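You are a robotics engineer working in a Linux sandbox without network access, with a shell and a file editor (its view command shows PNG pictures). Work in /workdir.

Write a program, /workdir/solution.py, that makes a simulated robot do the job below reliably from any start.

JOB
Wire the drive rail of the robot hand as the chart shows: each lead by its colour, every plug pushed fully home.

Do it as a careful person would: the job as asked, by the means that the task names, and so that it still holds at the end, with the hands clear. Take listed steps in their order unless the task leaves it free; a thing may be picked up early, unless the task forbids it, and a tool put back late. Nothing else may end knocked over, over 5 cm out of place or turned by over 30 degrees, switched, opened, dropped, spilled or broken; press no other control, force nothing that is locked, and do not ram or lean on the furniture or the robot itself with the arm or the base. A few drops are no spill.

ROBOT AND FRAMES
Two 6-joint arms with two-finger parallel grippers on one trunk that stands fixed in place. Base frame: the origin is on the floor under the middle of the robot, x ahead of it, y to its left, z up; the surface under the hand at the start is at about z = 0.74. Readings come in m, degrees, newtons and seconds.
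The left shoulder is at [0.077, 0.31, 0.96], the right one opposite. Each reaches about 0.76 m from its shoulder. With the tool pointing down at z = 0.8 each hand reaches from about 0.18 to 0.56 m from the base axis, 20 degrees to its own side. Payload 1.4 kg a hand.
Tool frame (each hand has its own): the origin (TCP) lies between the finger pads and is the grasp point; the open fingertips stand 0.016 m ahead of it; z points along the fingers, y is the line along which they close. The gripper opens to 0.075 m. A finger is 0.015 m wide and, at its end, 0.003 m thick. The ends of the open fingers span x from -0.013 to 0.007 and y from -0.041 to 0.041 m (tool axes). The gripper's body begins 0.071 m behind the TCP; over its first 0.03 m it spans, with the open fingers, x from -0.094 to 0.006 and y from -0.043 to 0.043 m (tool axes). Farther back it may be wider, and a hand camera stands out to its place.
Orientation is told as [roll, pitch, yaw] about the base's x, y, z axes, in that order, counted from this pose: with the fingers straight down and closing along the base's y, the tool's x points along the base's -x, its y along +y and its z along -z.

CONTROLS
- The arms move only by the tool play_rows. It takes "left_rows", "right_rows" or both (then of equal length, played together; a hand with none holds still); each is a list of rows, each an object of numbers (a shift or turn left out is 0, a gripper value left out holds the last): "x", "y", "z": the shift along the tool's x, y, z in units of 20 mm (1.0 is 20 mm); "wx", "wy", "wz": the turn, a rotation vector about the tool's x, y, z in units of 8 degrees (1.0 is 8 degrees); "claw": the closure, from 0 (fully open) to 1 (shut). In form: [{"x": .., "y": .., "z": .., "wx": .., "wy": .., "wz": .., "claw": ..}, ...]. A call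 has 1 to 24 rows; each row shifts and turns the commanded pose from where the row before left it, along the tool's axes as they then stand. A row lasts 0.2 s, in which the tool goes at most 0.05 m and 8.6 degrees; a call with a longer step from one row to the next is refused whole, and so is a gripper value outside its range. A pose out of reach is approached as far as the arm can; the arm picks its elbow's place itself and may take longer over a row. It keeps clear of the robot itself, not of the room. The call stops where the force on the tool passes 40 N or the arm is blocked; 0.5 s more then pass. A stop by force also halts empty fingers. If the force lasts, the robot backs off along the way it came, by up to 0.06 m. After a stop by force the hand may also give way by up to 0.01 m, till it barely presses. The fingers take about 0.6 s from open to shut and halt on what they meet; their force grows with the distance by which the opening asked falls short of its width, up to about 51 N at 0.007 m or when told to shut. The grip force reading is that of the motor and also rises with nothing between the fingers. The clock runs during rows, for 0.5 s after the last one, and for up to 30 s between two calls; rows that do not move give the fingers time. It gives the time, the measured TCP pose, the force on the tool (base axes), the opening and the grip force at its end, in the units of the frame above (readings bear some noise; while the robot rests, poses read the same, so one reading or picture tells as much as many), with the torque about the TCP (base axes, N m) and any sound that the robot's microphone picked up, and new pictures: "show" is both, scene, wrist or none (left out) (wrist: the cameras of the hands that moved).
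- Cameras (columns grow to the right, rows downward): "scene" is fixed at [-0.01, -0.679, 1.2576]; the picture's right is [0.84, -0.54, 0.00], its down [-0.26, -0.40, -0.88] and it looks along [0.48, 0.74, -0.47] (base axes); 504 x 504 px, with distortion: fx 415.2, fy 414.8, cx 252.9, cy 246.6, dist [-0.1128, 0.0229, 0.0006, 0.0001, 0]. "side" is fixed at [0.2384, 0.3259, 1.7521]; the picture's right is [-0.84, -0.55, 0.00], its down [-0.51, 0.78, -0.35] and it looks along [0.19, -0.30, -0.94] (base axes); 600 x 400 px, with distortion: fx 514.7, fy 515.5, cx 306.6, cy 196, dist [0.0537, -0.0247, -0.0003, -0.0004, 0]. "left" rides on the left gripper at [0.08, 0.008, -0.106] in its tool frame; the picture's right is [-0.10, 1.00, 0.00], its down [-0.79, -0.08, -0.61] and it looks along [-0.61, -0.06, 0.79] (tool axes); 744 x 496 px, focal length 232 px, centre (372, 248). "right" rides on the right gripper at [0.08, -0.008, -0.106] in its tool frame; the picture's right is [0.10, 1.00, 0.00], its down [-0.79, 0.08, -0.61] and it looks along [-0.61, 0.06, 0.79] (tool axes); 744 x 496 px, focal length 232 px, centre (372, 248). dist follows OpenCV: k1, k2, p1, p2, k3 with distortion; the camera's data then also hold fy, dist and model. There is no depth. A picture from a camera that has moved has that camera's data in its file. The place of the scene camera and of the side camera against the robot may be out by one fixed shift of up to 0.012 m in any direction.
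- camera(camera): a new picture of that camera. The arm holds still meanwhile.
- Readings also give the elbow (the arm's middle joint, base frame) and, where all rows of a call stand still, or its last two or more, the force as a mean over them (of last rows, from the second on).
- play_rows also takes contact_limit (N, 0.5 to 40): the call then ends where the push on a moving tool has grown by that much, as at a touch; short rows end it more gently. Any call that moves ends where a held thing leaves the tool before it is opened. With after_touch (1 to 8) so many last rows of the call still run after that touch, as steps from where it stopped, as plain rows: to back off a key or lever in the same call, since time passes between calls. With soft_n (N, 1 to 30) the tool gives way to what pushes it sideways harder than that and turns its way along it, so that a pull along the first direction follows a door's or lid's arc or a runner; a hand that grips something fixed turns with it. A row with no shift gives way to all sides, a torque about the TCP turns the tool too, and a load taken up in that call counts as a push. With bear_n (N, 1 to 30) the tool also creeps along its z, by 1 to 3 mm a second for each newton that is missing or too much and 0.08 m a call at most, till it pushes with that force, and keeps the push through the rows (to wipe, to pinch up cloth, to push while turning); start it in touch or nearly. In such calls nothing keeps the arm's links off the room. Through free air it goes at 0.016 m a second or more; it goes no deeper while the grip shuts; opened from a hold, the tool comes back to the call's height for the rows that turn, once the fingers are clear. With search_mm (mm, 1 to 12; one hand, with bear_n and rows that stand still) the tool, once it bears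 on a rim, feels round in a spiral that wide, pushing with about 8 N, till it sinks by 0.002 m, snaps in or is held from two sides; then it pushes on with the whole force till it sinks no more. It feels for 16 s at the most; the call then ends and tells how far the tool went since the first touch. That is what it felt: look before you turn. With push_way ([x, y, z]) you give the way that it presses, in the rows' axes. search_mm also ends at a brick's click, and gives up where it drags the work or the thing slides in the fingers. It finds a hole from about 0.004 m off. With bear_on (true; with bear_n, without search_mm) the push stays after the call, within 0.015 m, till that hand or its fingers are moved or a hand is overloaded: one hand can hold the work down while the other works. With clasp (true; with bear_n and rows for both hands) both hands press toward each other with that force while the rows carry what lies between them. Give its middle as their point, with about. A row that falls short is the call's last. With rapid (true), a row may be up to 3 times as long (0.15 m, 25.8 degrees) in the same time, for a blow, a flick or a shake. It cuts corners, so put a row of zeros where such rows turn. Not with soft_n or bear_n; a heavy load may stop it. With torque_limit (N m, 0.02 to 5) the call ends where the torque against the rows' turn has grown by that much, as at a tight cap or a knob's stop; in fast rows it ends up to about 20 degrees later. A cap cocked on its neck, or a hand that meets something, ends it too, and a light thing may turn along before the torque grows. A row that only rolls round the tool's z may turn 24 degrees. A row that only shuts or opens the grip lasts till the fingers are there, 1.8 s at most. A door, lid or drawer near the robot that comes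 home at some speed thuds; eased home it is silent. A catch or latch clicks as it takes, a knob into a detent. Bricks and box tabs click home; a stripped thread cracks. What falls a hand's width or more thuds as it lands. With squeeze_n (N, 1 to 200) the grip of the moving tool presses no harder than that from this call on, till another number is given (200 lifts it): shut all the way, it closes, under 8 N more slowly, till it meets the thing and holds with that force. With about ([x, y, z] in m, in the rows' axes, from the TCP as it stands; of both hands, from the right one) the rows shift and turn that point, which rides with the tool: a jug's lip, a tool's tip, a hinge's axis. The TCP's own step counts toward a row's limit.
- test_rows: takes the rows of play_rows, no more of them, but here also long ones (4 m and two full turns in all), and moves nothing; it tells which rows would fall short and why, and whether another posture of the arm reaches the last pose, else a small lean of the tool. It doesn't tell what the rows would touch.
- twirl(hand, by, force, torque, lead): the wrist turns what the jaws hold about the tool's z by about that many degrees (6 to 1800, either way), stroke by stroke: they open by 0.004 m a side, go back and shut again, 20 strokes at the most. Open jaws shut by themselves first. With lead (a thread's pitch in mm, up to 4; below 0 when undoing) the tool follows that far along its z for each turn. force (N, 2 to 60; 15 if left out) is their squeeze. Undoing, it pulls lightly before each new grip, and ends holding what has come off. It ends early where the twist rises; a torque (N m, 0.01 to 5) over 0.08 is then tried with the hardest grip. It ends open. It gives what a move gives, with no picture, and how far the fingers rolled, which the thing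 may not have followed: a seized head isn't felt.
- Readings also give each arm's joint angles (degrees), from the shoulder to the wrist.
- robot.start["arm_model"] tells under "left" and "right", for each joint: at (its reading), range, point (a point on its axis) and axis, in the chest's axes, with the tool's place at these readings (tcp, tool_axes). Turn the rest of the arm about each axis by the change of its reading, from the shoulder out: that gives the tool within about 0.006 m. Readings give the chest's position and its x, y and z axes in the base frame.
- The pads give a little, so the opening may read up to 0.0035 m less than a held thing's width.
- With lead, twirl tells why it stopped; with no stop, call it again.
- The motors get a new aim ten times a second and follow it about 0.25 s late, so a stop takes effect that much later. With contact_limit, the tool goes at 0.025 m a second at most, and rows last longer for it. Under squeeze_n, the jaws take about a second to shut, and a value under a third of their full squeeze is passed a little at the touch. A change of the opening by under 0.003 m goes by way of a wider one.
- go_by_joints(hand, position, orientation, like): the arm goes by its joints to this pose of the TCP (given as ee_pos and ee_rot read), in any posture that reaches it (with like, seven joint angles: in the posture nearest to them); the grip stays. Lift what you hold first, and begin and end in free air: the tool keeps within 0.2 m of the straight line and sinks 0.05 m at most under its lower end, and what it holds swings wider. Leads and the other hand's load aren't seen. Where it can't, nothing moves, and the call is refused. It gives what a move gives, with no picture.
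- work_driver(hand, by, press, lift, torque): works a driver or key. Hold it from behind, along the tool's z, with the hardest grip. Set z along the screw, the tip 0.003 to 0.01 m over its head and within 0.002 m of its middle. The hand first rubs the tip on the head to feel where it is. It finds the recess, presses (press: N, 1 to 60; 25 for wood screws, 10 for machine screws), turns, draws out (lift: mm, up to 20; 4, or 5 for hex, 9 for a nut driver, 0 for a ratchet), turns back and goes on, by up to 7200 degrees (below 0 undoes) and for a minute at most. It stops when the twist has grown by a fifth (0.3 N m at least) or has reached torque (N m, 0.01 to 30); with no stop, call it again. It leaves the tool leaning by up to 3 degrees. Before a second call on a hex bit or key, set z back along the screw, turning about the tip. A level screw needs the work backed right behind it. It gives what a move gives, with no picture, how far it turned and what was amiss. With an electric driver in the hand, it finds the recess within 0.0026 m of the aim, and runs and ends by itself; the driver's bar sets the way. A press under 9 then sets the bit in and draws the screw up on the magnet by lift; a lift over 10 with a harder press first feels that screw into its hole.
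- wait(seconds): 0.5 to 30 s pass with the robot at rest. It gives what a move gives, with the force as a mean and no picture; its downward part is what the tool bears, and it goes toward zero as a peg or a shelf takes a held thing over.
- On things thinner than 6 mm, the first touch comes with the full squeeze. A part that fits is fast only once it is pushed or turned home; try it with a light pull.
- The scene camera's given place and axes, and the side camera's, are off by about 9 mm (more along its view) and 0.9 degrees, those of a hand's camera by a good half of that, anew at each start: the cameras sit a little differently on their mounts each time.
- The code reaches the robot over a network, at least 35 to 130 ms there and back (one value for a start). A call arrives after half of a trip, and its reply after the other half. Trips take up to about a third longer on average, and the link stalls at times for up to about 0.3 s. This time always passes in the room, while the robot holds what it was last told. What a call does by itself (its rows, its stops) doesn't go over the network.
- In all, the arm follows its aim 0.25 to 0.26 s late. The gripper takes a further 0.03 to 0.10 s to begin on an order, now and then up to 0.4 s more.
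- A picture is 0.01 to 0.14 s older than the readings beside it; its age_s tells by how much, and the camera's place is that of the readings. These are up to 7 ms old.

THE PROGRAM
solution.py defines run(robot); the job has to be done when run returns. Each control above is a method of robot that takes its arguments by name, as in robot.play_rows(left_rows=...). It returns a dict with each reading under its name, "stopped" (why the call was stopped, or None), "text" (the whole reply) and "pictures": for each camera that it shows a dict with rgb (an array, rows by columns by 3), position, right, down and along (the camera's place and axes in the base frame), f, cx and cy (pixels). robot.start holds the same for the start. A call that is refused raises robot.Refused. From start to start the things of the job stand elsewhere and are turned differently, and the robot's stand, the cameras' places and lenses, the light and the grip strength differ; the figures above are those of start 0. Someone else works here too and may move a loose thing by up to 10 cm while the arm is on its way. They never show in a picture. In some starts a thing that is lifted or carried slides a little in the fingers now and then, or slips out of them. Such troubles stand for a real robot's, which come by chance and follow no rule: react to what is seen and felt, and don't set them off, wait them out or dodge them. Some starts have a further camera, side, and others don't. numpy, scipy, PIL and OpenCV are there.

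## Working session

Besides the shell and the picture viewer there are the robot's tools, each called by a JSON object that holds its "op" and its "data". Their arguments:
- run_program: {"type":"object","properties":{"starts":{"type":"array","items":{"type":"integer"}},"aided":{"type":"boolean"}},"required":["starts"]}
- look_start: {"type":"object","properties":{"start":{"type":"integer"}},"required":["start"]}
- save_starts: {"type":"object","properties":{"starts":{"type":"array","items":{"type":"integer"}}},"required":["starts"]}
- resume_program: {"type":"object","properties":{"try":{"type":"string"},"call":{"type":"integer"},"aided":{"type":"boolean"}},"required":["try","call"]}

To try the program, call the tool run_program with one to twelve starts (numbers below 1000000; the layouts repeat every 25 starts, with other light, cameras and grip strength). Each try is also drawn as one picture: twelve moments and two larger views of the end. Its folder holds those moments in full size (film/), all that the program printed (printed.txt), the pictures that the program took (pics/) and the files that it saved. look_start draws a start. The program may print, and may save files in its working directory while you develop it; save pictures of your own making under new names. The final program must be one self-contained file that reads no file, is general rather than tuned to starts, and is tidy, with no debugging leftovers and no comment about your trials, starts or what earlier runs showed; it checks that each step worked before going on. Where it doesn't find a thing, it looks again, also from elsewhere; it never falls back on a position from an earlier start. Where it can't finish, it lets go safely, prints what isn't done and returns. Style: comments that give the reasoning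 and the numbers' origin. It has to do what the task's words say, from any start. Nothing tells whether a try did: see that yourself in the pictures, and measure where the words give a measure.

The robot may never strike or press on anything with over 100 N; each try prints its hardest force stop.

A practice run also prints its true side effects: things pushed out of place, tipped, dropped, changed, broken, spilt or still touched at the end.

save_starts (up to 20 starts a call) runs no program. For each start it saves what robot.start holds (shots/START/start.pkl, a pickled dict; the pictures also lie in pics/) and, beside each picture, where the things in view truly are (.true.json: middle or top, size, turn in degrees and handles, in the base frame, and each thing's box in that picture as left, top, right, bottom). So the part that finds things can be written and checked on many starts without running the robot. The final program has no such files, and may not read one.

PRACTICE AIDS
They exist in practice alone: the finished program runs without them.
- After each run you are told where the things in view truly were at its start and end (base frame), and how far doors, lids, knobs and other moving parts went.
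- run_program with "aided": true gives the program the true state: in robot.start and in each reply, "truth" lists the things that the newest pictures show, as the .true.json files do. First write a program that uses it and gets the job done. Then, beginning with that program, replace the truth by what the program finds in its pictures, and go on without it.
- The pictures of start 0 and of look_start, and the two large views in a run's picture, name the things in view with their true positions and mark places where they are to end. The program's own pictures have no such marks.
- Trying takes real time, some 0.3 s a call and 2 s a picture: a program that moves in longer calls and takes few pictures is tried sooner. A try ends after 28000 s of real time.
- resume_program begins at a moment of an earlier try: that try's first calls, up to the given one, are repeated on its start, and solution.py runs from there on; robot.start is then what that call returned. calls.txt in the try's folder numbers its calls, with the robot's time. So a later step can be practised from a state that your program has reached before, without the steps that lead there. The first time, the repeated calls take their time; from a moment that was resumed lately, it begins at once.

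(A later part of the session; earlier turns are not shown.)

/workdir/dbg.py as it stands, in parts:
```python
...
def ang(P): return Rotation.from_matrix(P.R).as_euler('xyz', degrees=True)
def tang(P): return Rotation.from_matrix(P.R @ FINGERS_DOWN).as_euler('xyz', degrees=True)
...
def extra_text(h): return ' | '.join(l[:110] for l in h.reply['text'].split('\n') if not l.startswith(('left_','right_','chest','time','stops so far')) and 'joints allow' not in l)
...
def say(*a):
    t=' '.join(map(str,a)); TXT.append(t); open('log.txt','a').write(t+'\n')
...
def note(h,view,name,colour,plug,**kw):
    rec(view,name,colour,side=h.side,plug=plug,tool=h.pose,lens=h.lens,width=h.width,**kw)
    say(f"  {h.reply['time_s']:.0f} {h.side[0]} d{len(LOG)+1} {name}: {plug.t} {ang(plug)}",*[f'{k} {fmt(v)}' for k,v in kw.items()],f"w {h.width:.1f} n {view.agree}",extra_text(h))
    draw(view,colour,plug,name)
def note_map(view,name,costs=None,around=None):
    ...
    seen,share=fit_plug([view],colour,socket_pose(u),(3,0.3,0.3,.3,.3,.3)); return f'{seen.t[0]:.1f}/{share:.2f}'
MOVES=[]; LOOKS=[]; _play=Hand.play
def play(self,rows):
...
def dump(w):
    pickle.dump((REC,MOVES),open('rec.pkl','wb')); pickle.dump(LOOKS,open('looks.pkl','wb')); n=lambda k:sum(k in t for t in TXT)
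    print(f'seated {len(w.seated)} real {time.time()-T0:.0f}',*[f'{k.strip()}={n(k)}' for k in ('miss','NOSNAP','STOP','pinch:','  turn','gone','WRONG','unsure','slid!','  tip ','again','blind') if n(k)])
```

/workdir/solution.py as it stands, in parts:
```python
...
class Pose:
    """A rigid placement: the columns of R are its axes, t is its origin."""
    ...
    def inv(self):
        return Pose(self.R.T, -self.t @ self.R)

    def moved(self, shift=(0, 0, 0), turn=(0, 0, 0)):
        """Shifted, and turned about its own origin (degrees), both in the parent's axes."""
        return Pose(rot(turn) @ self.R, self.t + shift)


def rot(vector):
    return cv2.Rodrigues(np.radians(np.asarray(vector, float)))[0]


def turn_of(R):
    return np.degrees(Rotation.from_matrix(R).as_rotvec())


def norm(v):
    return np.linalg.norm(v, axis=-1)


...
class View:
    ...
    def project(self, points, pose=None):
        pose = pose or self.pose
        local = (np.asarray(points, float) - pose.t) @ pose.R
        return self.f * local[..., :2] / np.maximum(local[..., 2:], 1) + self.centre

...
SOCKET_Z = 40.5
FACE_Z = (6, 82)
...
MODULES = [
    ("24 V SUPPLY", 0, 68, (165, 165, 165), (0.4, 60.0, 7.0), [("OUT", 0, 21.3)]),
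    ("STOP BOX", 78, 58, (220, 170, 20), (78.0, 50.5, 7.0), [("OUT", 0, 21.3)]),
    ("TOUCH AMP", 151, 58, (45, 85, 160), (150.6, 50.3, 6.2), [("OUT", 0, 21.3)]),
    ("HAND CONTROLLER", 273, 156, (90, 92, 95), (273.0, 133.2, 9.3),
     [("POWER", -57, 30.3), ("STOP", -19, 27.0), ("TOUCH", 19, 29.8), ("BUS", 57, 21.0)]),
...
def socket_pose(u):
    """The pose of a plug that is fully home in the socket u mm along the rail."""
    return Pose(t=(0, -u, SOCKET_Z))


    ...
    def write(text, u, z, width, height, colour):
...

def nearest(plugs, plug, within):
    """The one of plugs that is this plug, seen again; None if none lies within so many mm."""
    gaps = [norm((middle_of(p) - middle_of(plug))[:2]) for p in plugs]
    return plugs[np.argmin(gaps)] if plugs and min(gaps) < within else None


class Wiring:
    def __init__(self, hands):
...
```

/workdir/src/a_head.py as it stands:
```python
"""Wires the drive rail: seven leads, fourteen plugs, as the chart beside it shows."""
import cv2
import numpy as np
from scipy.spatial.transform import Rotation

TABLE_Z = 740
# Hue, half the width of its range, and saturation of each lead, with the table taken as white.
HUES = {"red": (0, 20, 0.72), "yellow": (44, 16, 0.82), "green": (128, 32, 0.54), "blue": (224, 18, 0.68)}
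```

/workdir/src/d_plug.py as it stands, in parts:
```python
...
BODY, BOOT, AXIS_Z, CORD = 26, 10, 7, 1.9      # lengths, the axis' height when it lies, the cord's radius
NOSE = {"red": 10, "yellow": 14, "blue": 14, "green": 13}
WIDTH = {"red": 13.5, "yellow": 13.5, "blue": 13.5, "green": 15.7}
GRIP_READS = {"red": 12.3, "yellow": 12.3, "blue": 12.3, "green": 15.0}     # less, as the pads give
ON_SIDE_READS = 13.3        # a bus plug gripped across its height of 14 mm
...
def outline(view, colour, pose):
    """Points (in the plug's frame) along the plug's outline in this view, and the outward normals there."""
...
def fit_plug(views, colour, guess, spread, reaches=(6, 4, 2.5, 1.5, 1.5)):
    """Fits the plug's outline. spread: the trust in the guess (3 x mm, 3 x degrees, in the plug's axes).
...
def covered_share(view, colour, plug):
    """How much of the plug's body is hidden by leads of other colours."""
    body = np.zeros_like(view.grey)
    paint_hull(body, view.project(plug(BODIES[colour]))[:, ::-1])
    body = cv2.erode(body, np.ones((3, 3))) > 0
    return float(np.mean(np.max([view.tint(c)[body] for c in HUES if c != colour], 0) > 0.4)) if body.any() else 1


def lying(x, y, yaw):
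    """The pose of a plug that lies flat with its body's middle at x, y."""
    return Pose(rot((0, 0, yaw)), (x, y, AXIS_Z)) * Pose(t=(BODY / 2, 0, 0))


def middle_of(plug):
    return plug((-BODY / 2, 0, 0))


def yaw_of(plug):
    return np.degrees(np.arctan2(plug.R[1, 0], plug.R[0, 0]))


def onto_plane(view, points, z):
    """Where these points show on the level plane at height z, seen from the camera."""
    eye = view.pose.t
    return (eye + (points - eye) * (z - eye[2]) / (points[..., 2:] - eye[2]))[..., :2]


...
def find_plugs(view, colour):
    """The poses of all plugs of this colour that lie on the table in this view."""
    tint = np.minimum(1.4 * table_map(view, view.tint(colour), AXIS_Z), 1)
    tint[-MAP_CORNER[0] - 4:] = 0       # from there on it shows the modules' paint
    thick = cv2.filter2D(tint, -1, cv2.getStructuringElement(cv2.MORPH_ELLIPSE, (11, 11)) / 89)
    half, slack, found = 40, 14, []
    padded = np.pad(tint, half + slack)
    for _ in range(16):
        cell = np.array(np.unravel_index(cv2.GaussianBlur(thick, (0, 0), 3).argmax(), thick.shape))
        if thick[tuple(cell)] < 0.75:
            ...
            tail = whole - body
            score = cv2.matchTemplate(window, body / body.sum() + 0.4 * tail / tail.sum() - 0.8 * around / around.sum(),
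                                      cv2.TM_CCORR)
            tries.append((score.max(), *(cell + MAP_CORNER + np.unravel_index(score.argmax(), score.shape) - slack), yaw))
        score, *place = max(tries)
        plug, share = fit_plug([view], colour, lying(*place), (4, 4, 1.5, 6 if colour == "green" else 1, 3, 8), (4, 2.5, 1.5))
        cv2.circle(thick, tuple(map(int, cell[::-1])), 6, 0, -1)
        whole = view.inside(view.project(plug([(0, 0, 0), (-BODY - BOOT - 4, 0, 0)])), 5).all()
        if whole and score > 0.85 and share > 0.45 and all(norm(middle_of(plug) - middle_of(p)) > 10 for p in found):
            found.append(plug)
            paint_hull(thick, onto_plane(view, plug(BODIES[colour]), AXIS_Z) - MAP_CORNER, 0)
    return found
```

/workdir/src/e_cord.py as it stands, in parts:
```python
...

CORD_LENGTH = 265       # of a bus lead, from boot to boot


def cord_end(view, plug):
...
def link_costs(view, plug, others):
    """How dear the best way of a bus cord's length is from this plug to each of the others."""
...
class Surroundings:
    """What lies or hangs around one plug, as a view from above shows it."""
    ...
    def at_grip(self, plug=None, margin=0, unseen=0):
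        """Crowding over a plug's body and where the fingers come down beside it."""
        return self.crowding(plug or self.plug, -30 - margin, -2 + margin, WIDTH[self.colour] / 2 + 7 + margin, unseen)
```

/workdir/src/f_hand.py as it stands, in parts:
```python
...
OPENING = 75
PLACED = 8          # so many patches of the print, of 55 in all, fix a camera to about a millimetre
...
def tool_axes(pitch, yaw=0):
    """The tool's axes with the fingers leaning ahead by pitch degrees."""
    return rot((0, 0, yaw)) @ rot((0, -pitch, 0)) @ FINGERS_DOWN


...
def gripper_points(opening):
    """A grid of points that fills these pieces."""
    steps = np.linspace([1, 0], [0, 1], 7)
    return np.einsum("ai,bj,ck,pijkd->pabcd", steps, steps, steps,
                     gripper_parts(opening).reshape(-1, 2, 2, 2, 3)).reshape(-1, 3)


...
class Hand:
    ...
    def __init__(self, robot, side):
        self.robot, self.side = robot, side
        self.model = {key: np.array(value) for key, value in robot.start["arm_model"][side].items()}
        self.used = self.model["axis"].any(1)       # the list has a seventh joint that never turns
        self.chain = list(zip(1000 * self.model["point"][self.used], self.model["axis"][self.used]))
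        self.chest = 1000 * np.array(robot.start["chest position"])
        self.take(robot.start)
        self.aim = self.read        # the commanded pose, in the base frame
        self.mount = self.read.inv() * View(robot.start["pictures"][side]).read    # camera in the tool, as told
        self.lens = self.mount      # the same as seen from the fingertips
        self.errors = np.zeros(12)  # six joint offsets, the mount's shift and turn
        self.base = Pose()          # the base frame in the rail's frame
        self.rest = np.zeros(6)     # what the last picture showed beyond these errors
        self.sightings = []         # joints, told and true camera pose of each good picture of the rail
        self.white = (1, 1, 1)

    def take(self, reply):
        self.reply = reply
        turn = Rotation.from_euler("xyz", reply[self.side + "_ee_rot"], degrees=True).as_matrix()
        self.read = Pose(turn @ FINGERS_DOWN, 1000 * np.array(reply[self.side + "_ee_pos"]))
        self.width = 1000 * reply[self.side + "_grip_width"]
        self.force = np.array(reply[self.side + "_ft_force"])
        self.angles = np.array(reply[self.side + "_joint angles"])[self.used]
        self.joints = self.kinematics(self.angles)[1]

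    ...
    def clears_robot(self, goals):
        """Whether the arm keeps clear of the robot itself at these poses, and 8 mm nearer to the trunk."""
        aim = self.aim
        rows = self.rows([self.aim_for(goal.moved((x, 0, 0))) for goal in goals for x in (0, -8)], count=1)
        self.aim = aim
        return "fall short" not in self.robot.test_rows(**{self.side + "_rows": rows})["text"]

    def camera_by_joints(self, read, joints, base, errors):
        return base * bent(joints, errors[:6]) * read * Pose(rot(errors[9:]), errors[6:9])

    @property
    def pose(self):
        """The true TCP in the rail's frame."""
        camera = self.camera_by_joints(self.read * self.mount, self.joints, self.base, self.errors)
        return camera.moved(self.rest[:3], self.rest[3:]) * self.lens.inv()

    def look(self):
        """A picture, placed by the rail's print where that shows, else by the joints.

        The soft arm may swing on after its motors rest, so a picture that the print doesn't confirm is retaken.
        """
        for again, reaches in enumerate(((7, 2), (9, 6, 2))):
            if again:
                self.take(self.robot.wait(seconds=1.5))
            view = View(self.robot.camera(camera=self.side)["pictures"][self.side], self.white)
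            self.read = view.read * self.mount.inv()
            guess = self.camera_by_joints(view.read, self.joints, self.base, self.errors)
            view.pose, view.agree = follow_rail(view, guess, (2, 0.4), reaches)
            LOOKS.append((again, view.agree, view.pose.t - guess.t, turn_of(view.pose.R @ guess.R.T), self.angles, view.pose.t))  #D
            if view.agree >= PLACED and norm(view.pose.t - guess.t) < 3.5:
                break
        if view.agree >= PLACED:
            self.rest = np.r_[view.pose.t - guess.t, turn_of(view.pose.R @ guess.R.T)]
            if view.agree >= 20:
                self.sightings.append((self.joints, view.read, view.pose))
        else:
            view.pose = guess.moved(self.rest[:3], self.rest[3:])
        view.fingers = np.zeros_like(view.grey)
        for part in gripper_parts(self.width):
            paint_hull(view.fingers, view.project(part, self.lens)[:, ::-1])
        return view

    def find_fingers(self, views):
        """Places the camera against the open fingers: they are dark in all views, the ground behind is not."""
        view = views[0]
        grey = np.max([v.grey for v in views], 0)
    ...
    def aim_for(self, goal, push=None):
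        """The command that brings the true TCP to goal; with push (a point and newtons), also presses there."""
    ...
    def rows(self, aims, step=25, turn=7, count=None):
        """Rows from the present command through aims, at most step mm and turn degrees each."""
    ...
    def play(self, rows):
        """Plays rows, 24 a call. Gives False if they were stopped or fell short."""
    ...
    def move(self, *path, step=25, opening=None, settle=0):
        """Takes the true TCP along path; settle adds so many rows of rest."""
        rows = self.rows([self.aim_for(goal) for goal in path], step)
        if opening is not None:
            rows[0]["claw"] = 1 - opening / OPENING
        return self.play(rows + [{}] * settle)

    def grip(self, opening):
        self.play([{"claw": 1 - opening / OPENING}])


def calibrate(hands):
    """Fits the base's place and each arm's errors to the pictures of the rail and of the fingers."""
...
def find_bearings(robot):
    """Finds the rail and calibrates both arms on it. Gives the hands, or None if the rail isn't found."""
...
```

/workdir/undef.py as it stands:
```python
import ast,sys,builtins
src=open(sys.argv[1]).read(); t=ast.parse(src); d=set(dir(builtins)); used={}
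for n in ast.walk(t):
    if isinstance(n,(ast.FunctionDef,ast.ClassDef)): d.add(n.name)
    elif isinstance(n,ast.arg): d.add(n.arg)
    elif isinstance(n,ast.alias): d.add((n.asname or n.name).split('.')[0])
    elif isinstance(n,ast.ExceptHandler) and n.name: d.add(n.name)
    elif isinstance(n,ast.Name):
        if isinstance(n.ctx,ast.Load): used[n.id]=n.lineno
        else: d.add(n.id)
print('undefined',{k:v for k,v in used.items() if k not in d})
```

```bash
cd /workdir && cp -r src src_v4 && python - <<'E'
import re
def sub(f,a,b,n=1):
    s=open(f).read(); assert s.count(a)>=1,(f,a); assert n==0 or s.count(a)==n,(f,a,s.count(a)); open(f,'w').write(s.replace(a,b))
f='src/f_hand.py'
sub(f,'''        self.chest = 1000 * np.array(robot.start["chest position"])
''','''        self.chest = 1000 * np.array(robot.start["chest position"])
        self.heard = set()          # a latch snaps as it takes and pops as it lets go
''')
sub(f,'''        self.force = np.array(reply[self.side + "_ft_force"])
''','''        self.force = np.array(reply[self.side + "_ft_force"])  #D
        self.heard |= {sound for sound in ("snap", "pop") if sound in reply["text"]}
''')
sub(f,'''    def grip(self, opening):
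''','''    @property
    def lag(self):
        """How far the command lies beyond the hand, in the rail's axes."""
        return self.base.R @ (self.aim.t - self.read.t)

    def steer(self, *goals):
        """Takes the TCP to each goal in turn, to 2.5 mm if it can. Gives False if something is in the way.

        Friction and weight hold the hand up to 12 mm off its aim, but steadily so. Each aim therefore lies
        beyond its goal by what was missing before.
        """
        trim = self.lag
        for goal in goals:
            for again in (True, True, False):
                if not self.move(goal.moved(trim), step=7, settle=1):
                    return False
                miss = goal.t - self.pose.t
                STEER.append((self.side, goal.t, trim.copy(), miss, goal is goals[-1]))  #D
                trim += 0.8 * miss
                if norm(miss) > 7 and (goal is goals[-1] or not again):
                    say("    steer off", goal.t, miss)  #D
                    return False
                if norm(miss) < 2.5:
                    break
        return True

    def grip(self, opening):
''')
f='src/e_cord.py'
s=open(f).read()
s+='''
    def on_cord(self, k, toward):
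        """A place on the plug's own cord, 3 k mm behind the boot, that heads toward this point."""
        x, y, _ = toward - self.cord[k]
        return Pose(rot((0, 0, np.degrees(np.arctan2(y, x)))), self.cord[k])

    def lane(self):
        """Two places on the own cord: the nearest where open fingers can land, and one halfway to the boot."""
        for k in range(4, 19, 2):
            places = [self.on_cord(k, self.cord[0]), self.on_cord(k // 2, middle_of(self.plug))]
            if self.crowding(places[0], -8, 18, WIDTH[self.colour] / 2 + 8, 1) < CROWDED / 2:
                return places
        return []
'''
s=s.replace('''CORD_LENGTH = 265       # of a bus lead, from boot to boot
''','''CORD_LENGTH = 265       # of a bus lead, from boot to boot
CROWDED = 0.015         # a cord across a grip's box fills a tenth of it
''')
open(f,'w').write(s)
f='src/d_plug.py'
sub(f,'''    """The poses of all plugs of this colour that lie on the table in this view."""''','''    """The poses of all plugs of this colour that lie on the table in this view, the surest first."""''')
sub(f,'''        if whole and score > 0.85 and share > 0.45 and all(norm(middle_of(plug) - middle_of(p)) > 10 for p in found):
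            found.append(plug)
''','''        if whole and score > 0.85 and share > 0.45 and not nearest(found, plug, 10):
            plug.sureness = score + share
            found.append(plug)
''')
sub(f,'''    return found
''','''    return sorted(found, key=lambda plug: -plug.sureness)
''')
sub(f,'''def onto_plane(view, points, z):''','''def nearest(plugs, plug, within):
    """The one of plugs that is this plug, seen again; None if none lies within so many mm."""
    gaps = [norm((middle_of(p) - middle_of(plug))[:2]) for p in plugs]
    return plugs[np.argmin(gaps)] if plugs and min(gaps) < within else None


def onto_plane(view, points, z):''')
sub('src/a_head.py','import cv2\n','from collections import Counter\n\nimport cv2\n')
sub('dbg.py','MOVES=[]; LOOKS=[];','MOVES=[]; LOOKS=[]; STEER=[];')
sub('dbg.py',"pickle.dump(LOOKS,open('looks.pkl','wb'));","pickle.dump(LOOKS,open('looks.pkl','wb')); pickle.dump(STEER,open('steer.pkl','wb'));")
sub('dbg.py',"'again','blind')","'again','blind','way along','steer off','POP')")
E
cat > src/g_job.py <<'E'

# ---------------------------------------------------------------- the job

# The chart: each lead's colour and its two sockets, in mm along the rail from the supply's.
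LEADS = [("red", 0, 216), ("yellow", 78, 254), ("blue", 151, 292),
         ("green", 330, 387), ("green", 427, 481), ("green", 521, 575), ("green", 615, 669)]
SOCKETS = {u: colour for colour, *sockets in LEADS for u in sockets}
PITCH = 35          # at this lean the fingers' sloping fronts clear the modules when a plug is home
HEEL = np.array([6, 0, 16])     # the fingers' lowest corner when they lean ahead
HEEL_ON_PLUG = np.array([-9, 0, -5.5])      # from the body's middle; it leaves 11 mm of pad on the body
HOVER = (0, 0, 45)  # from where the hand takes a last look before it comes down
TRAVEL_Z = 110      # the empty hand's way, over all cords
CARRY_Z = 66        # a carried plug's way, over seated plugs (48 mm) with room for the arm's sag
HOME = 1.3          # a gap is measured to 1 mm, and a plug that isn't latched stands out by 2.5 mm or more
LINKED = 40         # a cord seen all the way costs under 0, one hidden for 100 mm about this much


class Stuck(Exception):
    """The work can't go on."""


def tool_on(place, pitch, height):
    """The tool with its heel height mm over a point of the table, heading along the x axis of place."""
    axes = tool_axes(pitch, yaw_of(place))
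    return Pose(axes, np.r_[place.t[:2], height] - axes @ HEEL)


def heel_place(plug, turn):
    """Where the heel belongs on this plug; turn is 180 for fingers that face its cord."""
    return plug * Pose(rot((0, 0, turn)), (-BODY / 2, 0, 0)) * Pose(t=HEEL_ON_PLUG)


def grasp_pose(plug, pitch=PITCH, turn=0):
    heel = heel_place(plug, turn)
    return tool_on(heel, pitch, max(heel.t[2], 1.5))


def descent(tool, heights=(24, 14, 0)):
    """Stages of the way down. The last two begin just over a plug's top, where the hand can still be set right."""
    return [tool.moved((0, 0, height)) for height in heights]


def clearance(colour, held):
    """How far the fingers stay from the modules when the plug, held like this, is home; 7 mm if all is exact."""
    x, _, z = held.inv()(gripper_points(GRIP_READS[colour])).T
    return -x[z + SOCKET_Z < FACE_Z[1]].max()


def lift_off(tool, plug):
    """The tool's way up with a plug. It goes backward too, so that the nose lifts no other cord."""
    back = -plug.R[:, 0] * [1, 1, 0]
    return [tool.moved(12 * back + (0, 0, 8)), tool.moved(20 * back + (0, 0, CARRY_Z - plug.t[2]))]


def route(plug, u, pitch=PITCH):
    """The poses that a hand must reach to take this plug to socket u and press it in."""
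    grasp, home = grasp_pose(plug, pitch), grasp_pose(socket_pose(u), pitch)
    return [grasp.moved(HOVER), grasp, *lift_off(grasp, plug), home.moved((-40, 0, 25)), home.moved((10, 0, 0))]


def lane_poses(lane, pitch):
    """The tool's poses along a lane, beginning 15 mm behind the place where the fingers land."""
    return [tool_on(place, pitch, 2) for place in (lane[0] * Pose(t=(-15, 0, 0)), *lane)]


def tool_at(colour, held, u, tip):
    """The tool's pose that puts the held plug square before socket u, its tip so far from the socket's mouth."""
    return socket_pose(u).moved(np.subtract(tip, (NOSE[colour], 0, 0))) * held.inv()


def tip_at(hand, colour, held, u):
    """Where the readings put the held plug's tip, from the mouth of socket u."""
    return (hand.pose * held)((NOSE[colour], 0, 0)) - socket_pose(u).t


def holds(hand, colour):
    return hand.width > GRIP_READS[colour] - 1.5


def u_of(plug):
    return -middle_of(plug)[1]


def best_fit(fits):
    """Of several fits the first, unless another matches clearly better."""
    return max(fits, key=lambda fit: fit[1] + 0.15 * (fit is fits[0]))


def fit_gripped(view, colour, plug, tool, turn):
    """Fits a plug that lay at this pose before the jaws shut on it; they centre it and square it up.

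    It lies flat, or with its nose down if the boot rests on another cord.
    """
    side = tool.R[:, 1] * (-1 if turn else 1)
    up = np.cross(plug.R[:, 0] * [1, 1, 0], side)
    up /= norm(up)
    flat = Pose(np.c_[np.cross(side, up), side, up], tool(tool.inv()(plug.t) * [1, 0, 1]))
    return best_fit([fit_plug([view], colour, flat * Pose(rot((0, tilt, 0))), (1, 0.05, 0.7, 0.1, 0.3, 0.1),
                              (4, 2.5, 1.5, 1.5)) for tilt in (0, 6, 12)])


def fit_seated(view, u):
    """Fits the plug in socket u. One that has come loose also leans the way its cord pulls."""
    home = socket_pose(u)
    return best_fit([fit_plug([view], SOCKETS[u], home, [3] + [0.3] * 5)]
                    + [fit_plug([view], SOCKETS[u], home * Pose(rot((0, 0, yaw))) * Pose(t=(-6, 0, 0)),
                                (3, 1.5, 1.5, 0.3, 3, 5)) for yaw in (-12, 0, 12)])


class Wiring:
    def __init__(self, hands):
        self.hands = hands
        self.out = list(hands)      # the hands that aren't parked
        self.seated = set()         # the sockets that hold their plug
        self.proud = set()          # those of them whose plug stood out at the last check
        self.loose = {}             # for each colour the plugs on the table at the last survey, from the left
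        self.came_from = {}         # for each socket where its plug lay
        self.tried = Counter()      # how often each way of taking the present plug has been tried
        self.last_roll = 1
        self.trim = np.zeros(3)     # by how much the hand trails its aim on the way into a socket

    def wired(self, lead):
        return set(lead[1:]) <= self.seated

    # ------------------------------------------------------------ getting about

    def travel(self, hand, goal, opening=None):
        """Takes the empty hand to goal, over the cords. Gives whether it got there."""
        if hand not in self.out:
            self.out.append(hand)
        hand.rest = np.zeros(6)     # that held for the last posture only
        for _ in range(3):
            path = [p.moved((0, 0, TRAVEL_Z - p.t[2])) for p in (hand.pose, goal) if p.t[2] < TRAVEL_Z - 15]
            if goal.t[2] >= TRAVEL_Z - 15:
                there = hand.move(*path, goal, step=35, opening=opening, settle=4)
            else:
                there = hand.move(*path, step=35, opening=opening) and hand.move(goal, settle=2)
            if there and norm(hand.pose.t - goal.t) < 15:       # friction and weight leave up to 12 mm
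                return True
            say("    travel off", hand.pose.t - goal.t, hand.aim.t - hand.read.t)  #D
            if norm(hand.lag) > 15:
                hand.aim = hand.read
        return False

    def park(self, but=None):
        for hand in [hand for hand in self.out if hand is not but]:
            self.travel(hand, hand.base * Pose(tool_axes(20), (320, 430 if hand.side == "left" else -430, 900)))
            self.out.remove(hand)

    def hand_for(self, *goals):
        """The hand on the side of these poses, or the other if only that one reaches them all; else None.

        The hand that isn't needed is parked.
        """
        side = np.mean([self.hands[0].base.inv()(goal.t)[1] for goal in goals])
        side += sum(50 if hand.side == "left" else -50 for hand in self.out)
        for hand in self.hands if side > 0 else self.hands[::-1]:
            if all(hand.reaches(goal) for goal in goals):
                self.park(but=hand)
                if hand.clears_robot(goals):
                    return hand
        return None

    def fits(self, tool, opening):
        """Whether the hand there is clear of the modules, the stop button on top of them, and seated plugs."""
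        x, y, z = tool(gripper_points(opening)).T
        hit = (x > -3) & (y < 45) & (y > -740) & (z < np.where(abs(y + 78) < 30, 116, 86))
        half = np.select([x > -BODY - 2, x > -BODY - BOOT - 2], [9.5, 5])
        for u in self.seated:
            hit |= (abs(y + u) < half) & (abs(z - SOCKET_Z) < half)
        return not hit.any()

    # ------------------------------------------------------------ looking

    def look_from(self, u, cameras):
        """A picture from the first of these camera places (x, z, the tool's lean) that a hand reaches.

        Where none is reached, or the rail's print doesn't place the picture, places beside them are tried.
        """
        tries = sorted((abs(aside) / 50 + back / 25 + k / 2, aside, back, *camera) for k, camera in enumerate(cameras)
                       for aside in range(-400, 401, 50) for back in (0, 30, 60))
        blind = 0
        for _, aside, back, x, z, pitch in tries:
            axes = tool_axes(pitch)
            goal = Pose(axes, [x - back, -u - aside, z] - axes @ self.hands[0].mount.t)
            hand = self.fits(goal, OPENING) and self.hand_for(goal)
            if hand:
                self.travel(hand, goal, OPENING)
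                view = hand.look()
                if view.agree >= PLACED or blind == 3:
                    return view
                say("    blind", goal.t, pitch)  #D
                blind += 1
        raise Stuck("no hand reaches a place to look from")

    def look_down(self, x, u, height, pitches):
        """A picture from above with the loose plugs in it; x is in the middle of what the fingers don't hide."""
        # That part runs from 9 degrees behind the tool's z to the fingertips, 31 degrees ahead of it.
        view = self.look_from(u, [(x - height * np.tan(np.radians([pitch - 9, pitch + 31])).mean(), height, pitch)
                                  for pitch in pitches])
        taken = [view.project(middle_of(socket_pose(u))) for u in self.seated]
        view.plugs = {colour: [p for p in find_plugs(view, colour)
                               if all(norm(view.project(middle_of(p)) - uv) > 8 for uv in taken)] for colour in HUES}
        return view

    def overview(self, u, x=-145):
        """From 290 mm up the picture takes in the table from the rail to its edge."""
        return self.look_down(x, u, 290, (12, 20))

    def close_view(self, plug, aside):
        x, y, _ = plug((-BODY - BOOT, 0, 0))
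        return self.look_down(min(x, -60), aside - y, 230, (5, 15, 25))

    def survey(self, shift=(0, 0)):
        """Notes all loose plugs, each from the picture that shows it most nearly from above."""
        calibrate(self.hands)
        places = np.array([40, 330, 620]) + shift[1]
        found = []
        for u in places if self.hands[0] in self.out else places[::-1]:
            view = self.overview(u, shift[0] - 145)
            note_map(view, "survey")  #D
            found += [(abs(plug.t[1] - view.pose.t[1]), colour, plug, view)
                      for colour, plugs in view.plugs.items() for plug in plugs]
        self.loose = {colour: [] for colour in HUES}
        for aside, colour, plug, view in sorted(found, key=lambda f: f[0]):
            if (aside < 230 or not 0 < u_of(plug) < 660) and not nearest(self.loose[colour], plug, 14):
                plug.view = view
                self.loose[colour] = sorted(self.loose[colour] + [plug], key=u_of)

    def find_partner(self, colour, u, v, first=0):
        """The other end of the lead in socket u, which belongs in socket v; None if there is no such plug."""
        claims = []

        def support(plug):
            return sum(lead if nearest([other], plug, 12) else -lead for other, lead in claims)

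        places = [(-135, 0), (-160, 70), (-160, -70), (-90, 0), (-210, 0), (-145, 200), (-145, -200)]
        for x, shift in places[first:] + places[:first]:
            view = self.overview((u + v) / 2 + shift, x)
            plugs = view.plugs[colour] + [socket_pose(v)] * (v in self.seated)
            if colour != "green" or not plugs:
                note_map(view, "partner")  #D
                if plugs:
                    return plugs[0]
                continue
            # All bus leads look alike, so the cord is followed. Where cords touch, one picture may not settle
            # it; each then counts by its lead over the next best plug.
            costs = link_costs(view, socket_pose(u), plugs)
            note_map(view, "partner", costs)  #D
            best, second = np.sort(np.r_[costs, LINKED + 10])[:2]
            if costs.min() < 2 * LINKED:
                claims.append((plugs[costs.argmin()], second - best if costs.min() < LINKED else 1))
                if support(claims[-1][0]) > 18:
                    break
        if claims and max(support(p) for p, _ in claims) <= 18: say("  unsure", [round(float(support(p))) for p, _ in claims])  #D
        return max((plug for plug, _ in claims), key=support, default=None)

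    # ------------------------------------------------------------ gripping and carrying

    def fetch(self, hand, plug, pitch, lane):
        """Runs the open fingers along the cord onto the plug, grips it and draws it back to where they landed.

        They shove other cords ahead of them. Gives the plug's new pose, or None if they didn't get to it.
        """
        behind, landing, halfway = lane_poses(lane, pitch)
        before = tool_on(plug * Pose(t=(-BODY - 12, 0, 0)), pitch, 2)      # the tips are 3 mm short of the body
        if not (hand.move(landing.moved(HOVER), step=12)
                and hand.steer(*descent(landing), halfway, before, grasp_pose(plug, pitch))):
            return None
        hand.grip(0)
        held = hand.pose.inv() * plug
        if hand.width > 8:      # the way back is 5 mm higher, so the heel clears a cord that lies across it
            hand.steer(*(p.moved((0, 0, 5)) for p in (before, halfway, behind)), behind)
        return hand.pose * held

    def pick(self, hand, colour, plug, pitch=PITCH, turn=0, lane=()):
        """Grips the plug. Gives its pose in the tool's frame, or None with the fingers open again."""
        opening = WIDTH[colour] + 9
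        if not self.travel(hand, grasp_pose(plug, pitch, turn).moved(HOVER), opening):
            return None
        view = hand.look()
        seen, share = fit_plug([view], colour, plug, (2.5, 3, 1, 2, 1, 3))
        note(hand, view, "hover", colour, seen, share=share, moved=seen.t - plug.t)  #D
        if share < 0.35:
            return None
        if lane:
            there = seen = self.fetch(hand, seen, pitch, lane)
        else:
            there = hand.steer(*descent(grasp_pose(seen, pitch, turn)))
        for again in (True, False):
            if not there:
                break
            hand.grip(0)
            view = hand.look()
            seen, share = fit_gripped(view, colour, seen, hand.pose, turn)
            covered = covered_share(view, colour, seen)
            ahead, _, high = heel_place(seen, turn).inv()(hand.pose(HEEL))
            note(hand, view, "shut", colour, seen, share=share, heel=hand.pose(HEEL)[2], covered=covered, ahead=ahead, high=high)  #D
            if colour == "green" and abs(hand.width - ON_SIDE_READS) < 0.8:
                self.tip_over(hand, seen)
                return None
            if abs(hand.width - GRIP_READS[colour]) > 1 or share < 0.25 or covered > 0.08:
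                break
            if -4.5 < ahead < 3 and high < 3:       # else the fingers would meet the module, or hold too little
                return hand.pose.inv() * seen
            hand.grip(opening)
            there = again and hand.steer(*descent(grasp_pose(seen, pitch, turn), (6, 0)))
        self.let_go(hand, opening)
        return None

    def tip_over(self, hand, plug):
        """Rolls a held bus plug that lay on its side past its tipping angle of 42 degrees and lets it settle."""
        held = hand.pose.inv() * plug
        self.last_roll = -self.last_roll        # if the cord's twist undid the last try, the other way helps it
        for roll in self.last_roll * np.array([65, 55, -65, -55]):
            tool = plug * Pose(rot((roll, 0, 0))) * held.inv()
            tool = tool.moved((0, 0, 3 - tool(gripper_points(22))[:, 2].min()))
            path = [hand.pose.moved((0, 0, 20)), tool.moved((0, 0, 12)), tool]
            away = tool.moved(-25 * tool.R[:, 2])
            if self.fits(tool, 22) and all(hand.reaches(pose) for pose in path + [away]):
                say("  tip", roll, (tool * held).t)  #D
                if hand.move(*path[:2], step=10) and hand.steer(*path[1:]):
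                    hand.grip(22)
                    hand.move(away, step=8)
                break
        self.let_go(hand, 22)

    def carry(self, hand, colour, *legs):
        """Follows each leg of poses; False if the plug left the fingers or its cord holds the hand back."""
        for leg in legs:
            there = hand.move(*leg, step=16) and norm(hand.pose.t - leg[-1].t) < 18
            say("    carry", hand.pose.t - leg[-1].t, f"w {hand.width:.1f}", extra_text(hand))  #D
            mishap(hand, leg is legs[0])  #D
            if not (there and holds(hand, colour)):
                return False
        return True

    def let_go(self, hand, opening):
        """Opens and backs away. The command keeps its sideways lead, so the fingers don't brush what they held."""
        hand.grip(opening)
        here, back = hand.pose.moved(hand.lag * [1, 1, 0]), hand.pose.R[:, 2] * [-1, -1, 0]
        hand.move(here.moved(10 * back + (0, 0, 25)), here.moved(35 * back + (0, 0, 55)), step=15)

    def lay_down(self, hand, colour, tool):
        """Takes the plug, if the hand still has it, over the cords and down to where the tool has this pose."""
        if holds(hand, colour):
            here = hand.pose
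            high = max(here.t[2], tool.t[2] + CARRY_Z - AXIS_Z)
            if hand.move(*(p.moved((0, 0, high - p.t[2])) for p in (here, tool)), step=16):
                hand.steer(*descent(tool, (14, 0.5)))
        self.let_go(hand, WIDTH[colour] + 8)

    # ------------------------------------------------------------ at the socket

    def held_now(self, hand, colour, held):
        """The plug's pose in the tool after a new look, as it may have slid between the fingers.

        From behind, a fit is good to only 5 degrees and 4 mm along the plug, so it counts only if the old
        pose clearly fails to match.
        """
        view = hand.look()
        plug = seen = hand.pose * held
        before = fit_plug([view], colour, plug, [0.3] * 6, (1.5,))[1]
        for reaches in ((8, 5, 3, 2, 1.5), (3, 2, 1.5), (3, 2, 1.5)):
            seen, share = fit_plug([view], colour, seen, (2, 0.3, 3, 0.3, 4, 0.3), reaches)
        points = outline(view, colour, plug)[0]
        shift = norm(view.project(seen(points)) - view.project(plug(points))).mean()
        tilt = norm(turn_of(seen.R @ plug.R.T))
        slid = share > max(0.72, before + 0.25) and (shift > 2.5 or tilt > 6)
        note(hand, view, "standoff", colour, plug, before=before, share=share, px=shift, off=plug.inv()(middle_of(seen)) + [13, 0, 0], da=ang(plug.inv() * seen)[1], SLID="slid!" if slid else "", clear=clearance(colour, hand.pose.inv() * seen if slid else held))  #D
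        return hand.pose.inv() * seen if slid else held

    def press(self, hand, colour, held, u, *steps):
        """Steps: where the plug's tip is to be against socket u, and the push there. Gives how deep it reads."""
        aims = [hand.aim_for(tool_at(colour, held, u, self.trim + tip), (socket_pose(u)(tip), (force, 0, 0)))
                for tip, force in steps]
        hand.play(hand.rows(aims, 4 if max(abs(force) for _, force in steps) <= 10 else 8) + [{}])
        say(f"     F{steps[-1][1]} {tip_at(hand, colour, held, u)}{'S' * ('snap' in hand.reply['text'])}{'P' * ('pop' in hand.reply['text'])}")  #D
        return tip_at(hand, colour, held, u)[0]

    def push_home(self, hand, colour, held, u):
        """Presses harder step by step, to one step beyond the latch's snap. Gives whether the nose is in."""
        for force in (16, 21, 26, 30, 30, 33):      # the robot stops itself at 40 N
            depth, y, z = tip_at(hand, colour, held, u)
            last = "snap" in hand.heard or (u in self.seated and force > 26)
            depth = self.press(hand, colour, held, u, ((min(depth + 2, NOSE[colour] + 1), y, z), force))
            inside = "snap" in hand.heard or depth > 2.7 + 0.3 * force      # the arm gives 0.3 mm a newton
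            if last or not inside:
                break
        self.press(hand, colour, held, u, (tip_at(hand, colour, held, u) - self.trim, 0))
        say("    in" if "snap" in hand.heard else "    again" if u in self.seated else "    NOSNAP" if force > 16 else "    jam")  #D
        return inside or force > 16

    def pull_out(self, hand, colour, held, u):
        """Draws the held plug straight out of socket u, no harder than needed."""
        self.trim = np.zeros(3)
        for force in (6, 12, 18, 24, 30):
            depth, y, z = tip_at(hand, colour, held, u)
            if self.press(hand, colour, held, u, ((depth - 4, y, z), -force)) < -4:     # it reads ahead of the plug
                break
        hand.move(tool_at(colour, held, u, (-13, 0, 0)), step=8)

    def insert(self, hand, colour, held, u):
        """Finds socket u with the plug that waits before it, and pushes it home. Gives whether it latched.

        A socket takes a nose from about 1 mm off, hence the steps of the search.
        """
        for y, z in ((0, 0), (0, 0), (0, 1.3), (0, -1.3), (1.3, 0), (-1.3, 0), (0, 2.6), (0, -2.6)):
            if not holds(hand, colour):
                break
            held = self.held_now(hand, colour, held)
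            if clearance(colour, held) < 1.5 or not hand.reaches(tool_at(colour, held, u, (NOSE[colour] + 10, 0, 0))):
                break
            # The joints' friction makes the hand trail by a steady amount as long as it keeps going ahead.
            self.trim = np.zeros(3)
            for x in (-9, -5, -2):
                hand.move(tool_at(colour, held, u, self.trim + (x, y, z)), step=4)
                self.trim += 0.75 * ((x, y, z) - tip_at(hand, colour, held, u))
            say("    at", tip_at(hand, colour, held, u))  #D
            hand.heard.discard("snap")
            depth = self.press(hand, colour, held, u, ((2.5, y, z), 0), ((3.5, y, z), 5), ((5, y, z), 10))
            inside = depth > 4.3 and self.push_home(hand, colour, held, u)      # against the front it reads 3
            if "snap" in hand.heard:
                return True
            if not inside: say("    miss")  #D
            self.pull_out(hand, colour, held, u)
            if inside:      # in, but not latched: the grip is at fault, not the aim
                break
        return False

    def grip_seated(self, u, plug, *onward):
        """Grips the plug at this pose in socket u. Gives the hand and the plug's pose in the tool."""
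        grasp, opening = grasp_pose(plug).moved((-1, 0, 0)), WIDTH[SOCKETS[u]] + 12
        hand = self.hand_for(grasp.moved(HOVER), grasp.moved((10, 0, 0)), *onward)
        if hand and self.travel(hand, grasp.moved(HOVER), opening):
            hand.look()
            if hand.steer(*descent(grasp)):
                hand.grip(0)
                view = hand.look()
                note(hand, view, "seated", SOCKETS[u], plug, off=hand.pose.t - grasp.t)  #D
                if abs(hand.width - GRIP_READS[SOCKETS[u]]) < 1:
                    self.trim = np.zeros(3)
                    hand.heard.discard("snap")
                    return hand, hand.pose.inv() * plug
            self.let_go(hand, opening)
        return None, None

    def unplug(self, u):
        """Takes the plug out of socket u and lays it where it came from."""
        place = grasp_pose(self.came_from[u])
        hand, held = self.grip_seated(u, socket_pose(u), place)
        if hand:
            self.seated.discard(u)
            self.pull_out(hand, SOCKETS[u], held, u)
            hand.heard.discard("pop")
            self.lay_down(hand, SOCKETS[u], place)

    # ------------------------------------------------------------ the ways of taking a plug; each gives whether it
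    # could be tried

    def plug_in(self, around, u, lane=()):
        """Grips the plug from above or along a lane and takes it to socket u. If that fails, it is laid down."""
        colour, plug, opening = around.colour, around.plug, WIDTH[around.colour] + 9
        for pitch in (PITCH, 42):       # at 42 degrees the fingers' fronts are upright, which gains 6 mm
            poses = lane_poses(lane, pitch) if lane else []
            hand = (all(self.fits(pose, opening) for pose in [grasp_pose(plug, pitch)] + poses[1:])
                    and self.hand_for(*route(plug, u, pitch), *poses, *(pose.moved(HOVER) for pose in poses[:2])))
            if hand:
                break
        else:
            return False
        held = self.pick(hand, colour, plug, pitch, lane=lane)
        if held:
            # The plug comes down close to the front, inside of all cords.
            start = hand.pose
            over, before = (tool_at(colour, held, u, (-13, 0, z)) for z in (CARRY_Z - SOCKET_Z, 0))
            if (self.carry(hand, colour, lift_off(start, start * held), [over.moved((-12, 0, 0))], [over, before])
                    and self.insert(hand, colour, held, u)):
                self.seated.add(u)
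                self.came_from[u] = start * held
                self.let_go(hand, WIDTH[colour] + 10)
            else:
                self.lay_down(hand, colour, start)
        return True

    def along_cord(self, around, u):
        """For a plug under or between other cords."""
        lane = around.lane()
        return bool(lane) and self.plug_in(around, u, lane)

    def turn_round(self, around, u):
        """Moves a plug that no hand reaches at the lean for the sockets, with more upright fingers."""
        colour, plug = around.colour, around.plug
        yaw = np.clip(np.clip(yaw_of(plug), -20, 20), yaw_of(plug) - 100, yaw_of(plug) + 100)
        # The cord is stiff, so the plug stays best where it would swing to round a point of the cord.
        swung = Pose(rot((0, 0, yaw)), plug((-70, 0, 0)))((70 - BODY / 2, 0, 0))
        places = [lying(x, swung[1] + y, yaw) for x in range(-200, -49, 10) for y in range(-90, 91, 10)]
        places.sort(key=lambda p: (60 * around.at_grip(p, 6, 0.05) + norm(middle_of(p) - swung) / 50
                                   + abs(u_of(p) - u) / 200))

        def usable(place):      # it must stay so if the cord pulls the plug 25 mm back toward the trunk
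            return self.fits(grasp_pose(place), 25) and self.hand_for(*route(place.moved((-25, 0, 0)), u))

        for pitch, turn in ((25, 0), (12, 0), (0, 0), (0, 180)):
            grasp = grasp_pose(plug, pitch, turn)
            way = [grasp.moved(HOVER), grasp, *lift_off(grasp, plug)]
            if not (self.fits(grasp, WIDTH[colour] + 9) and self.hand_for(*way)):
                continue
            for place in places[:150]:
                goal = grasp_pose(place, pitch, turn)
                hand = ((abs(yaw) > 20 or usable(place)) and self.fits(goal, 25)
                        and self.hand_for(*way, goal.moved((0, 0, 60)), goal))
                if hand:
                    say(f"  turn {pitch} {turn} to {middle_of(place)} {yaw:.0f}")  #D
                    held = self.pick(hand, colour, plug, pitch, turn)
                    if held:
                        self.carry(hand, colour, lift_off(hand.pose, hand.pose * held))
                        self.lay_down(hand, colour, goal)
                    return True
        return False

    def drags(self, around, place, u):
        """Shifts of a pinch at this place of the cord, the best first. Each further try is longer and aslant."""
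        plug, tries, drags = around.plug, self.tried[self.draw_out], []
        # The plug trails after the pinch, so a way straight back leaves it pointing at the rail.
        for aslant in range(-90, 91, 15):
            heading = yaw_of(plug) + aslant
            for length in (35, 50, 65, 80, 100):
                way = rot((0, 0, heading)) @ [-length, 0, 0]
                end = lying(*(middle_of(plug) + way)[:2], heading - aslant / 2)
                swept = around.crowding(Pose(rot((0, 0, heading)), place.t), -length - 8, 0, 8)
                if -215 < middle_of(end)[0] < -55:
                    drags.append((60 * around.at_grip(end, 6, 0.05) + 30 * swept + abs(length - 35 - 25 * tries) / 70
                                  + abs(heading) / 60 + abs(aslant - (0, 40, -40)[tries % 3]) / 70
                                  + abs(u_of(end) - u) / 300, *way))
        return [way for _, *way in sorted(drags)[:15]]

    def draw_out(self, around, u):
        """Pinches the plug's own cord and draws the plug back from under or between the other leads."""
        opening, pinches = 18, []
        for k in range(4, 30, 2):
            place = around.on_cord(k, around.cord[k - 3])
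            crowding = around.crowding(place, -8, 12, opening / 2 + 3, 1)
            # Upright fingers can hold the cord either way round, but then need more room before them.
            for pitch, turn, extra in ((20, 0, 0), (35, 0, 0.3), (0, 0, 1), (0, 180, 1)):
                if pitch or k > 6:
                    pinches.append((60 * crowding + k / 10 + extra, place, pitch, turn))
        for _, place, pitch, turn in sorted(pinches, key=lambda p: p[0]):
            pinch = tool_on(place.moved(turn=(0, 0, turn)), pitch, -1.5)     # the tips must be on the table
            if not (self.fits(pinch, opening) and self.hand_for(pinch.moved(HOVER), pinch)):
                continue
            for way in self.drags(around, place, u):
                goal = pinch.moved(way)
                hand = self.fits(goal, opening) and self.hand_for(pinch.moved(HOVER), pinch, goal)
                if hand and self.travel(hand, pinch.moved(HOVER), opening):
                    hand.look()
                    if hand.steer(*descent(pinch, (24, 12, 0))):
                        hand.grip(0)
                        note(hand, hand.look(), "pinch", around.colour, around.plug, way=np.array(way), heel=hand.pose(HEEL), pitch=tang(pinch))  #D
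                        if hand.width > 1:
                            hand.steer(pinch.moved((0, 0, 6)), goal.moved((0, 0, 6)))
                    self.let_go(hand, opening)
                    return True
        return False

    def seat(self, colour, plug, u):
        """Gets this plug into socket u, or else makes it easier to take."""
        view = self.close_view(plug, (0, 50, -50)[self.tried["lost"] % 3])
        plug = nearest(view.plugs[colour], plug, 14 if colour == "green" else 150)
        if plug is None:
            note_map(view, "gone")  #D
            self.tried["lost"] += 1
            return
        around = Surroundings(view, colour, plug)
        note_map(view, f"{colour} {u} crowd {around.at_grip():.3f} -", around=around)  #D
        # Each try moves a way back by one place in this order, so that all get their turn.
        if around.at_grip() < CROWDED:
            ways = {self.plug_in: 0, self.along_cord: 1.4, self.turn_round: 1.6, self.draw_out: 3.2}
        else:
            ways = {self.along_cord: 0, self.draw_out: 1.4, self.plug_in: 3.2, self.turn_round: 3.6}
        for way in sorted(ways, key=lambda way: ways[way] + self.tried[way]):
            say("  try", way.__name__)  #D
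            if way(around, u):
                say("  way", way.__name__)  #D
                self.tried[way] += 1
                break

    # ------------------------------------------------------------ the leads

    def plugs_for(self, lead, todo):
        """The loose plugs meant for a lead that isn't begun. Bus leads are taken from the row's ends."""
        plugs = self.loose[lead[0]]
        pairs = [other for other in todo if other[0] == "green"]
        if lead[0] != "green":
            return sorted(plugs, key=lambda plug: -plug.sureness)[:2]
        return plugs[:2] if lead is pairs[0] else plugs[:-3:-1] if lead is pairs[-1] else []

    def next_lead(self, todo):
        """The lead whose plugs lie free and whose cord, once wired, will hang over the fewest loose plugs.

        Nor should it leave a bus lead to be wired between two finished ones.
        """
        def cost(lead):
            colour, left, right = lead
            if {left, right} & self.seated:
                return -1
            own, inset = self.plugs_for(lead, todo), 0.2 * (right - left)
            sweep = np.float32([(0, left - 15), (0, right + 15), (-110, right + 20 - inset), (-170, right - 2 * inset),
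                                (-170, left + 2 * inset), (-110, left - 20 + inset)])
            inside = [cv2.pointPolygonTest(sweep, (middle_of(p)[0], u_of(p)), True)
                      for plugs in self.loose.values() for p in plugs if p not in own]
            crowded = sum(Surroundings(p.view, colour, p).at_grip() > CROWDED for p in own)
            taken = self.seated | {left}
            between = any(other[0] == "green" and min(taken) < other[1] < max(taken) and other[1] not in taken
                          for other in LEADS)
            return np.clip(0.5 + np.array(inside) / 30, 0, 1).sum() + 0.8 * (crowded + between) + 5 * (2 - len(own))

        say("  plan", *[f"{lead[1]}:{cost(lead):.1f}" for lead in todo])  #D
        return min(todo, key=cost)

    def first_move(self, lead, todo):
        """The plug to begin with and its socket. Left goes to left, so that the cord isn't twisted."""
        colour, left, right = lead
        plugs = self.plugs_for(lead, todo)
        if not plugs:
            return None, left
        if colour == "green":
            view = plugs[0].view
            others = [p for p in view.plugs[colour] if p is not plugs[0]]
            if others and (costs := link_costs(view, plugs[0], others)).min() < LINKED:
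                plugs = [plugs[0], others[costs.argmin()]]
            if others: say("  pair", np.sort(costs)[:3])  #D
        a, b = min(plugs, key=u_of), max(plugs, key=u_of)

        def cost(plug, u, other, side):
            # The shorter way drags the other plug less, but it shouldn't lead across that plug. The stiff cord
            # then swings the other plug outward, which shouldn't end under a finished lead.
            apart = side * (u_of(other) - u)
            swung = u + side * np.clip(apart + 15, 70, 120 if colour == "green" else 230)
            under = any(self.wired(done) and done[1] - 30 < swung < done[2] + 30 for done in LEADS)
            return abs(u_of(plug) - u) + 500 * (apart < 25) + 150 * under

        moves = sorted([(a, left, b, 1), (b, right, a, -1)], key=lambda move: cost(*move))
        return moves[sum(self.tried.values()) // 5 % 2][:2]     # after five tries the other end has its turn

    def wire(self, lead, todo):
        """Seats both ends of a lead, or gives up after twelve tries in a row without a plug seated."""
        colour, left, right = lead
        self.tried.clear()
        swaps, plug = 0, None
        for _ in range(40):
            tries = sum(self.tried.values())
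            if self.wired(lead) or tries >= 12:
                break
            if {left, right} & self.seated:
                done, u = (left, right) if left in self.seated else (right, left)
                plug = plug or self.find_partner(colour, done, u, self.tried["lost"] % 3)
            else:
                if tries:
                    self.survey(((0, 0), (40, 80), (-40, -80))[self.tried["lost"] % 3])
                plug, u = self.first_move(lead, todo)
            if plug:
                self.seat(colour, plug, u)
            else:
                self.tried["lost"] += 4
            if u in self.seated:
                self.tried.clear()
            plug = None
            if colour == "green" and self.wired(lead) and swaps < 3:
                # With both ends raised the cord shows better: it has to lead from the one socket to the other.
                other = self.find_partner(colour, done, u)
                if other and not nearest([other], socket_pose(u), 1):
                    say("  PAIR WRONG")  #D
                    self.unplug(u)
                    swaps, plug = swaps + 1, other
            if any("pop" in hand.heard for hand in self.hands):     # a cord was caught and drew its plug out
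                say("  POP")  #D
                self.check_seats()
                plug = None

    def seated_plugs(self):
        """The poses of the plugs in the sockets, seen from above, where their back ends show against the table."""
        fits = {}
        for middle in (40, 200, 380, 590):
            view = self.look_from(middle, [(x, 220, pitch) for x in (-80, -110) for pitch in (15, 22)])
            view.plugs = {}; note_map(view, "end")  #D
            for u in self.seated:
                if abs(view.pose.t[1] + u) < 160:
                    fits.setdefault(u, []).append(fit_seated(view, u))
        best = {u: max(found, key=lambda fit: fit[1]) for u, found in fits.items()}
        say("  seats", *[f"{u}: {-plug.t[0]:.1f}/{share:.2f}" for u, (plug, share) in sorted(best.items())])  #D
        return {u: plug for u, (plug, share) in best.items() if share > 0.25}

    def check_seats(self):
        """Notes which sockets do hold a plug, and pushes home once more what stands out, in two rounds at most."""
        for again in (True, True, False):
            for hand in self.hands:
                hand.heard.clear()
            plugs = self.seated_plugs()
            self.seated, self.proud = set(plugs), {u for u, plug in plugs.items() if plug.t[0] < -HOME}
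            if not (again and self.proud):
                break
            for u in self.proud:
                hand, held = self.grip_seated(u, plugs[u])
                if hand:
                    self.push_home(hand, SOCKETS[u], held, u)
                    self.let_go(hand, WIDTH[SOCKETS[u]] + 10)

    def wire_all(self):
        """Wires all leads, coming back twice to what failed."""
        for _ in range(3):
            failed = []
            for _ in range(2 * len(LEADS)):
                todo = [lead for lead in LEADS if not self.wired(lead) and lead not in failed]
                if any(lead[0] == "green" and self.seated.intersection(lead[1:]) for lead in failed):
                    todo = [lead for lead in todo if lead[0] != "green"]    # they might take its free end
                if not todo:
                    break
                self.survey()
                lead = self.next_lead(todo)
                say("==", lead)  #D
                self.wire(lead, todo)
                if not self.wired(lead):
                    failed.append(lead)
            self.check_seats()
            if self.seated == set(SOCKETS) and not self.proud:
                break

    def finish(self):
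        """Lets go of whatever a hand still has, parks both hands and tells what isn't done."""
        for hand in self.out:
            if hand.width < WIDTH["green"] + 2:
                self.let_go(hand, WIDTH["green"] + 10)
        self.park()
        names = {middle + offset: f"{name} {label}" for name, middle, *_, sockets in MODULES
                 for label, offset, _ in sockets}
        for u, colour in SOCKETS.items():
            if u not in self.seated:
                print(f"Not done: the {colour} plug isn't in {names[u]}.")
            elif u in self.proud:
                print(f"Not done: the {colour} plug isn't fully home in {names[u]}.")


def run(robot):
    hands = find_bearings(robot)
    if hands is None:
        print("Not done: the rail wasn't found, so no lead is wired.")
        return
    wiring = Wiring(hands)
    try:
        wiring.wire_all()
    except (Stuck, robot.Refused) as trouble:
        print(f"Stopped early: {trouble}")
    except Exception:  #D
        import traceback; say(traceback.format_exc()); print("CRASH", traceback.format_exc()[-250:])  #D
    wiring.finish()
    dump(wiring)  #D
E
cat >> dbg.py <<'E'
def mishap(hand, first): pass
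E
./build.sh dbg.py && python undef.py solution.py
```

```text
undefined {}
```

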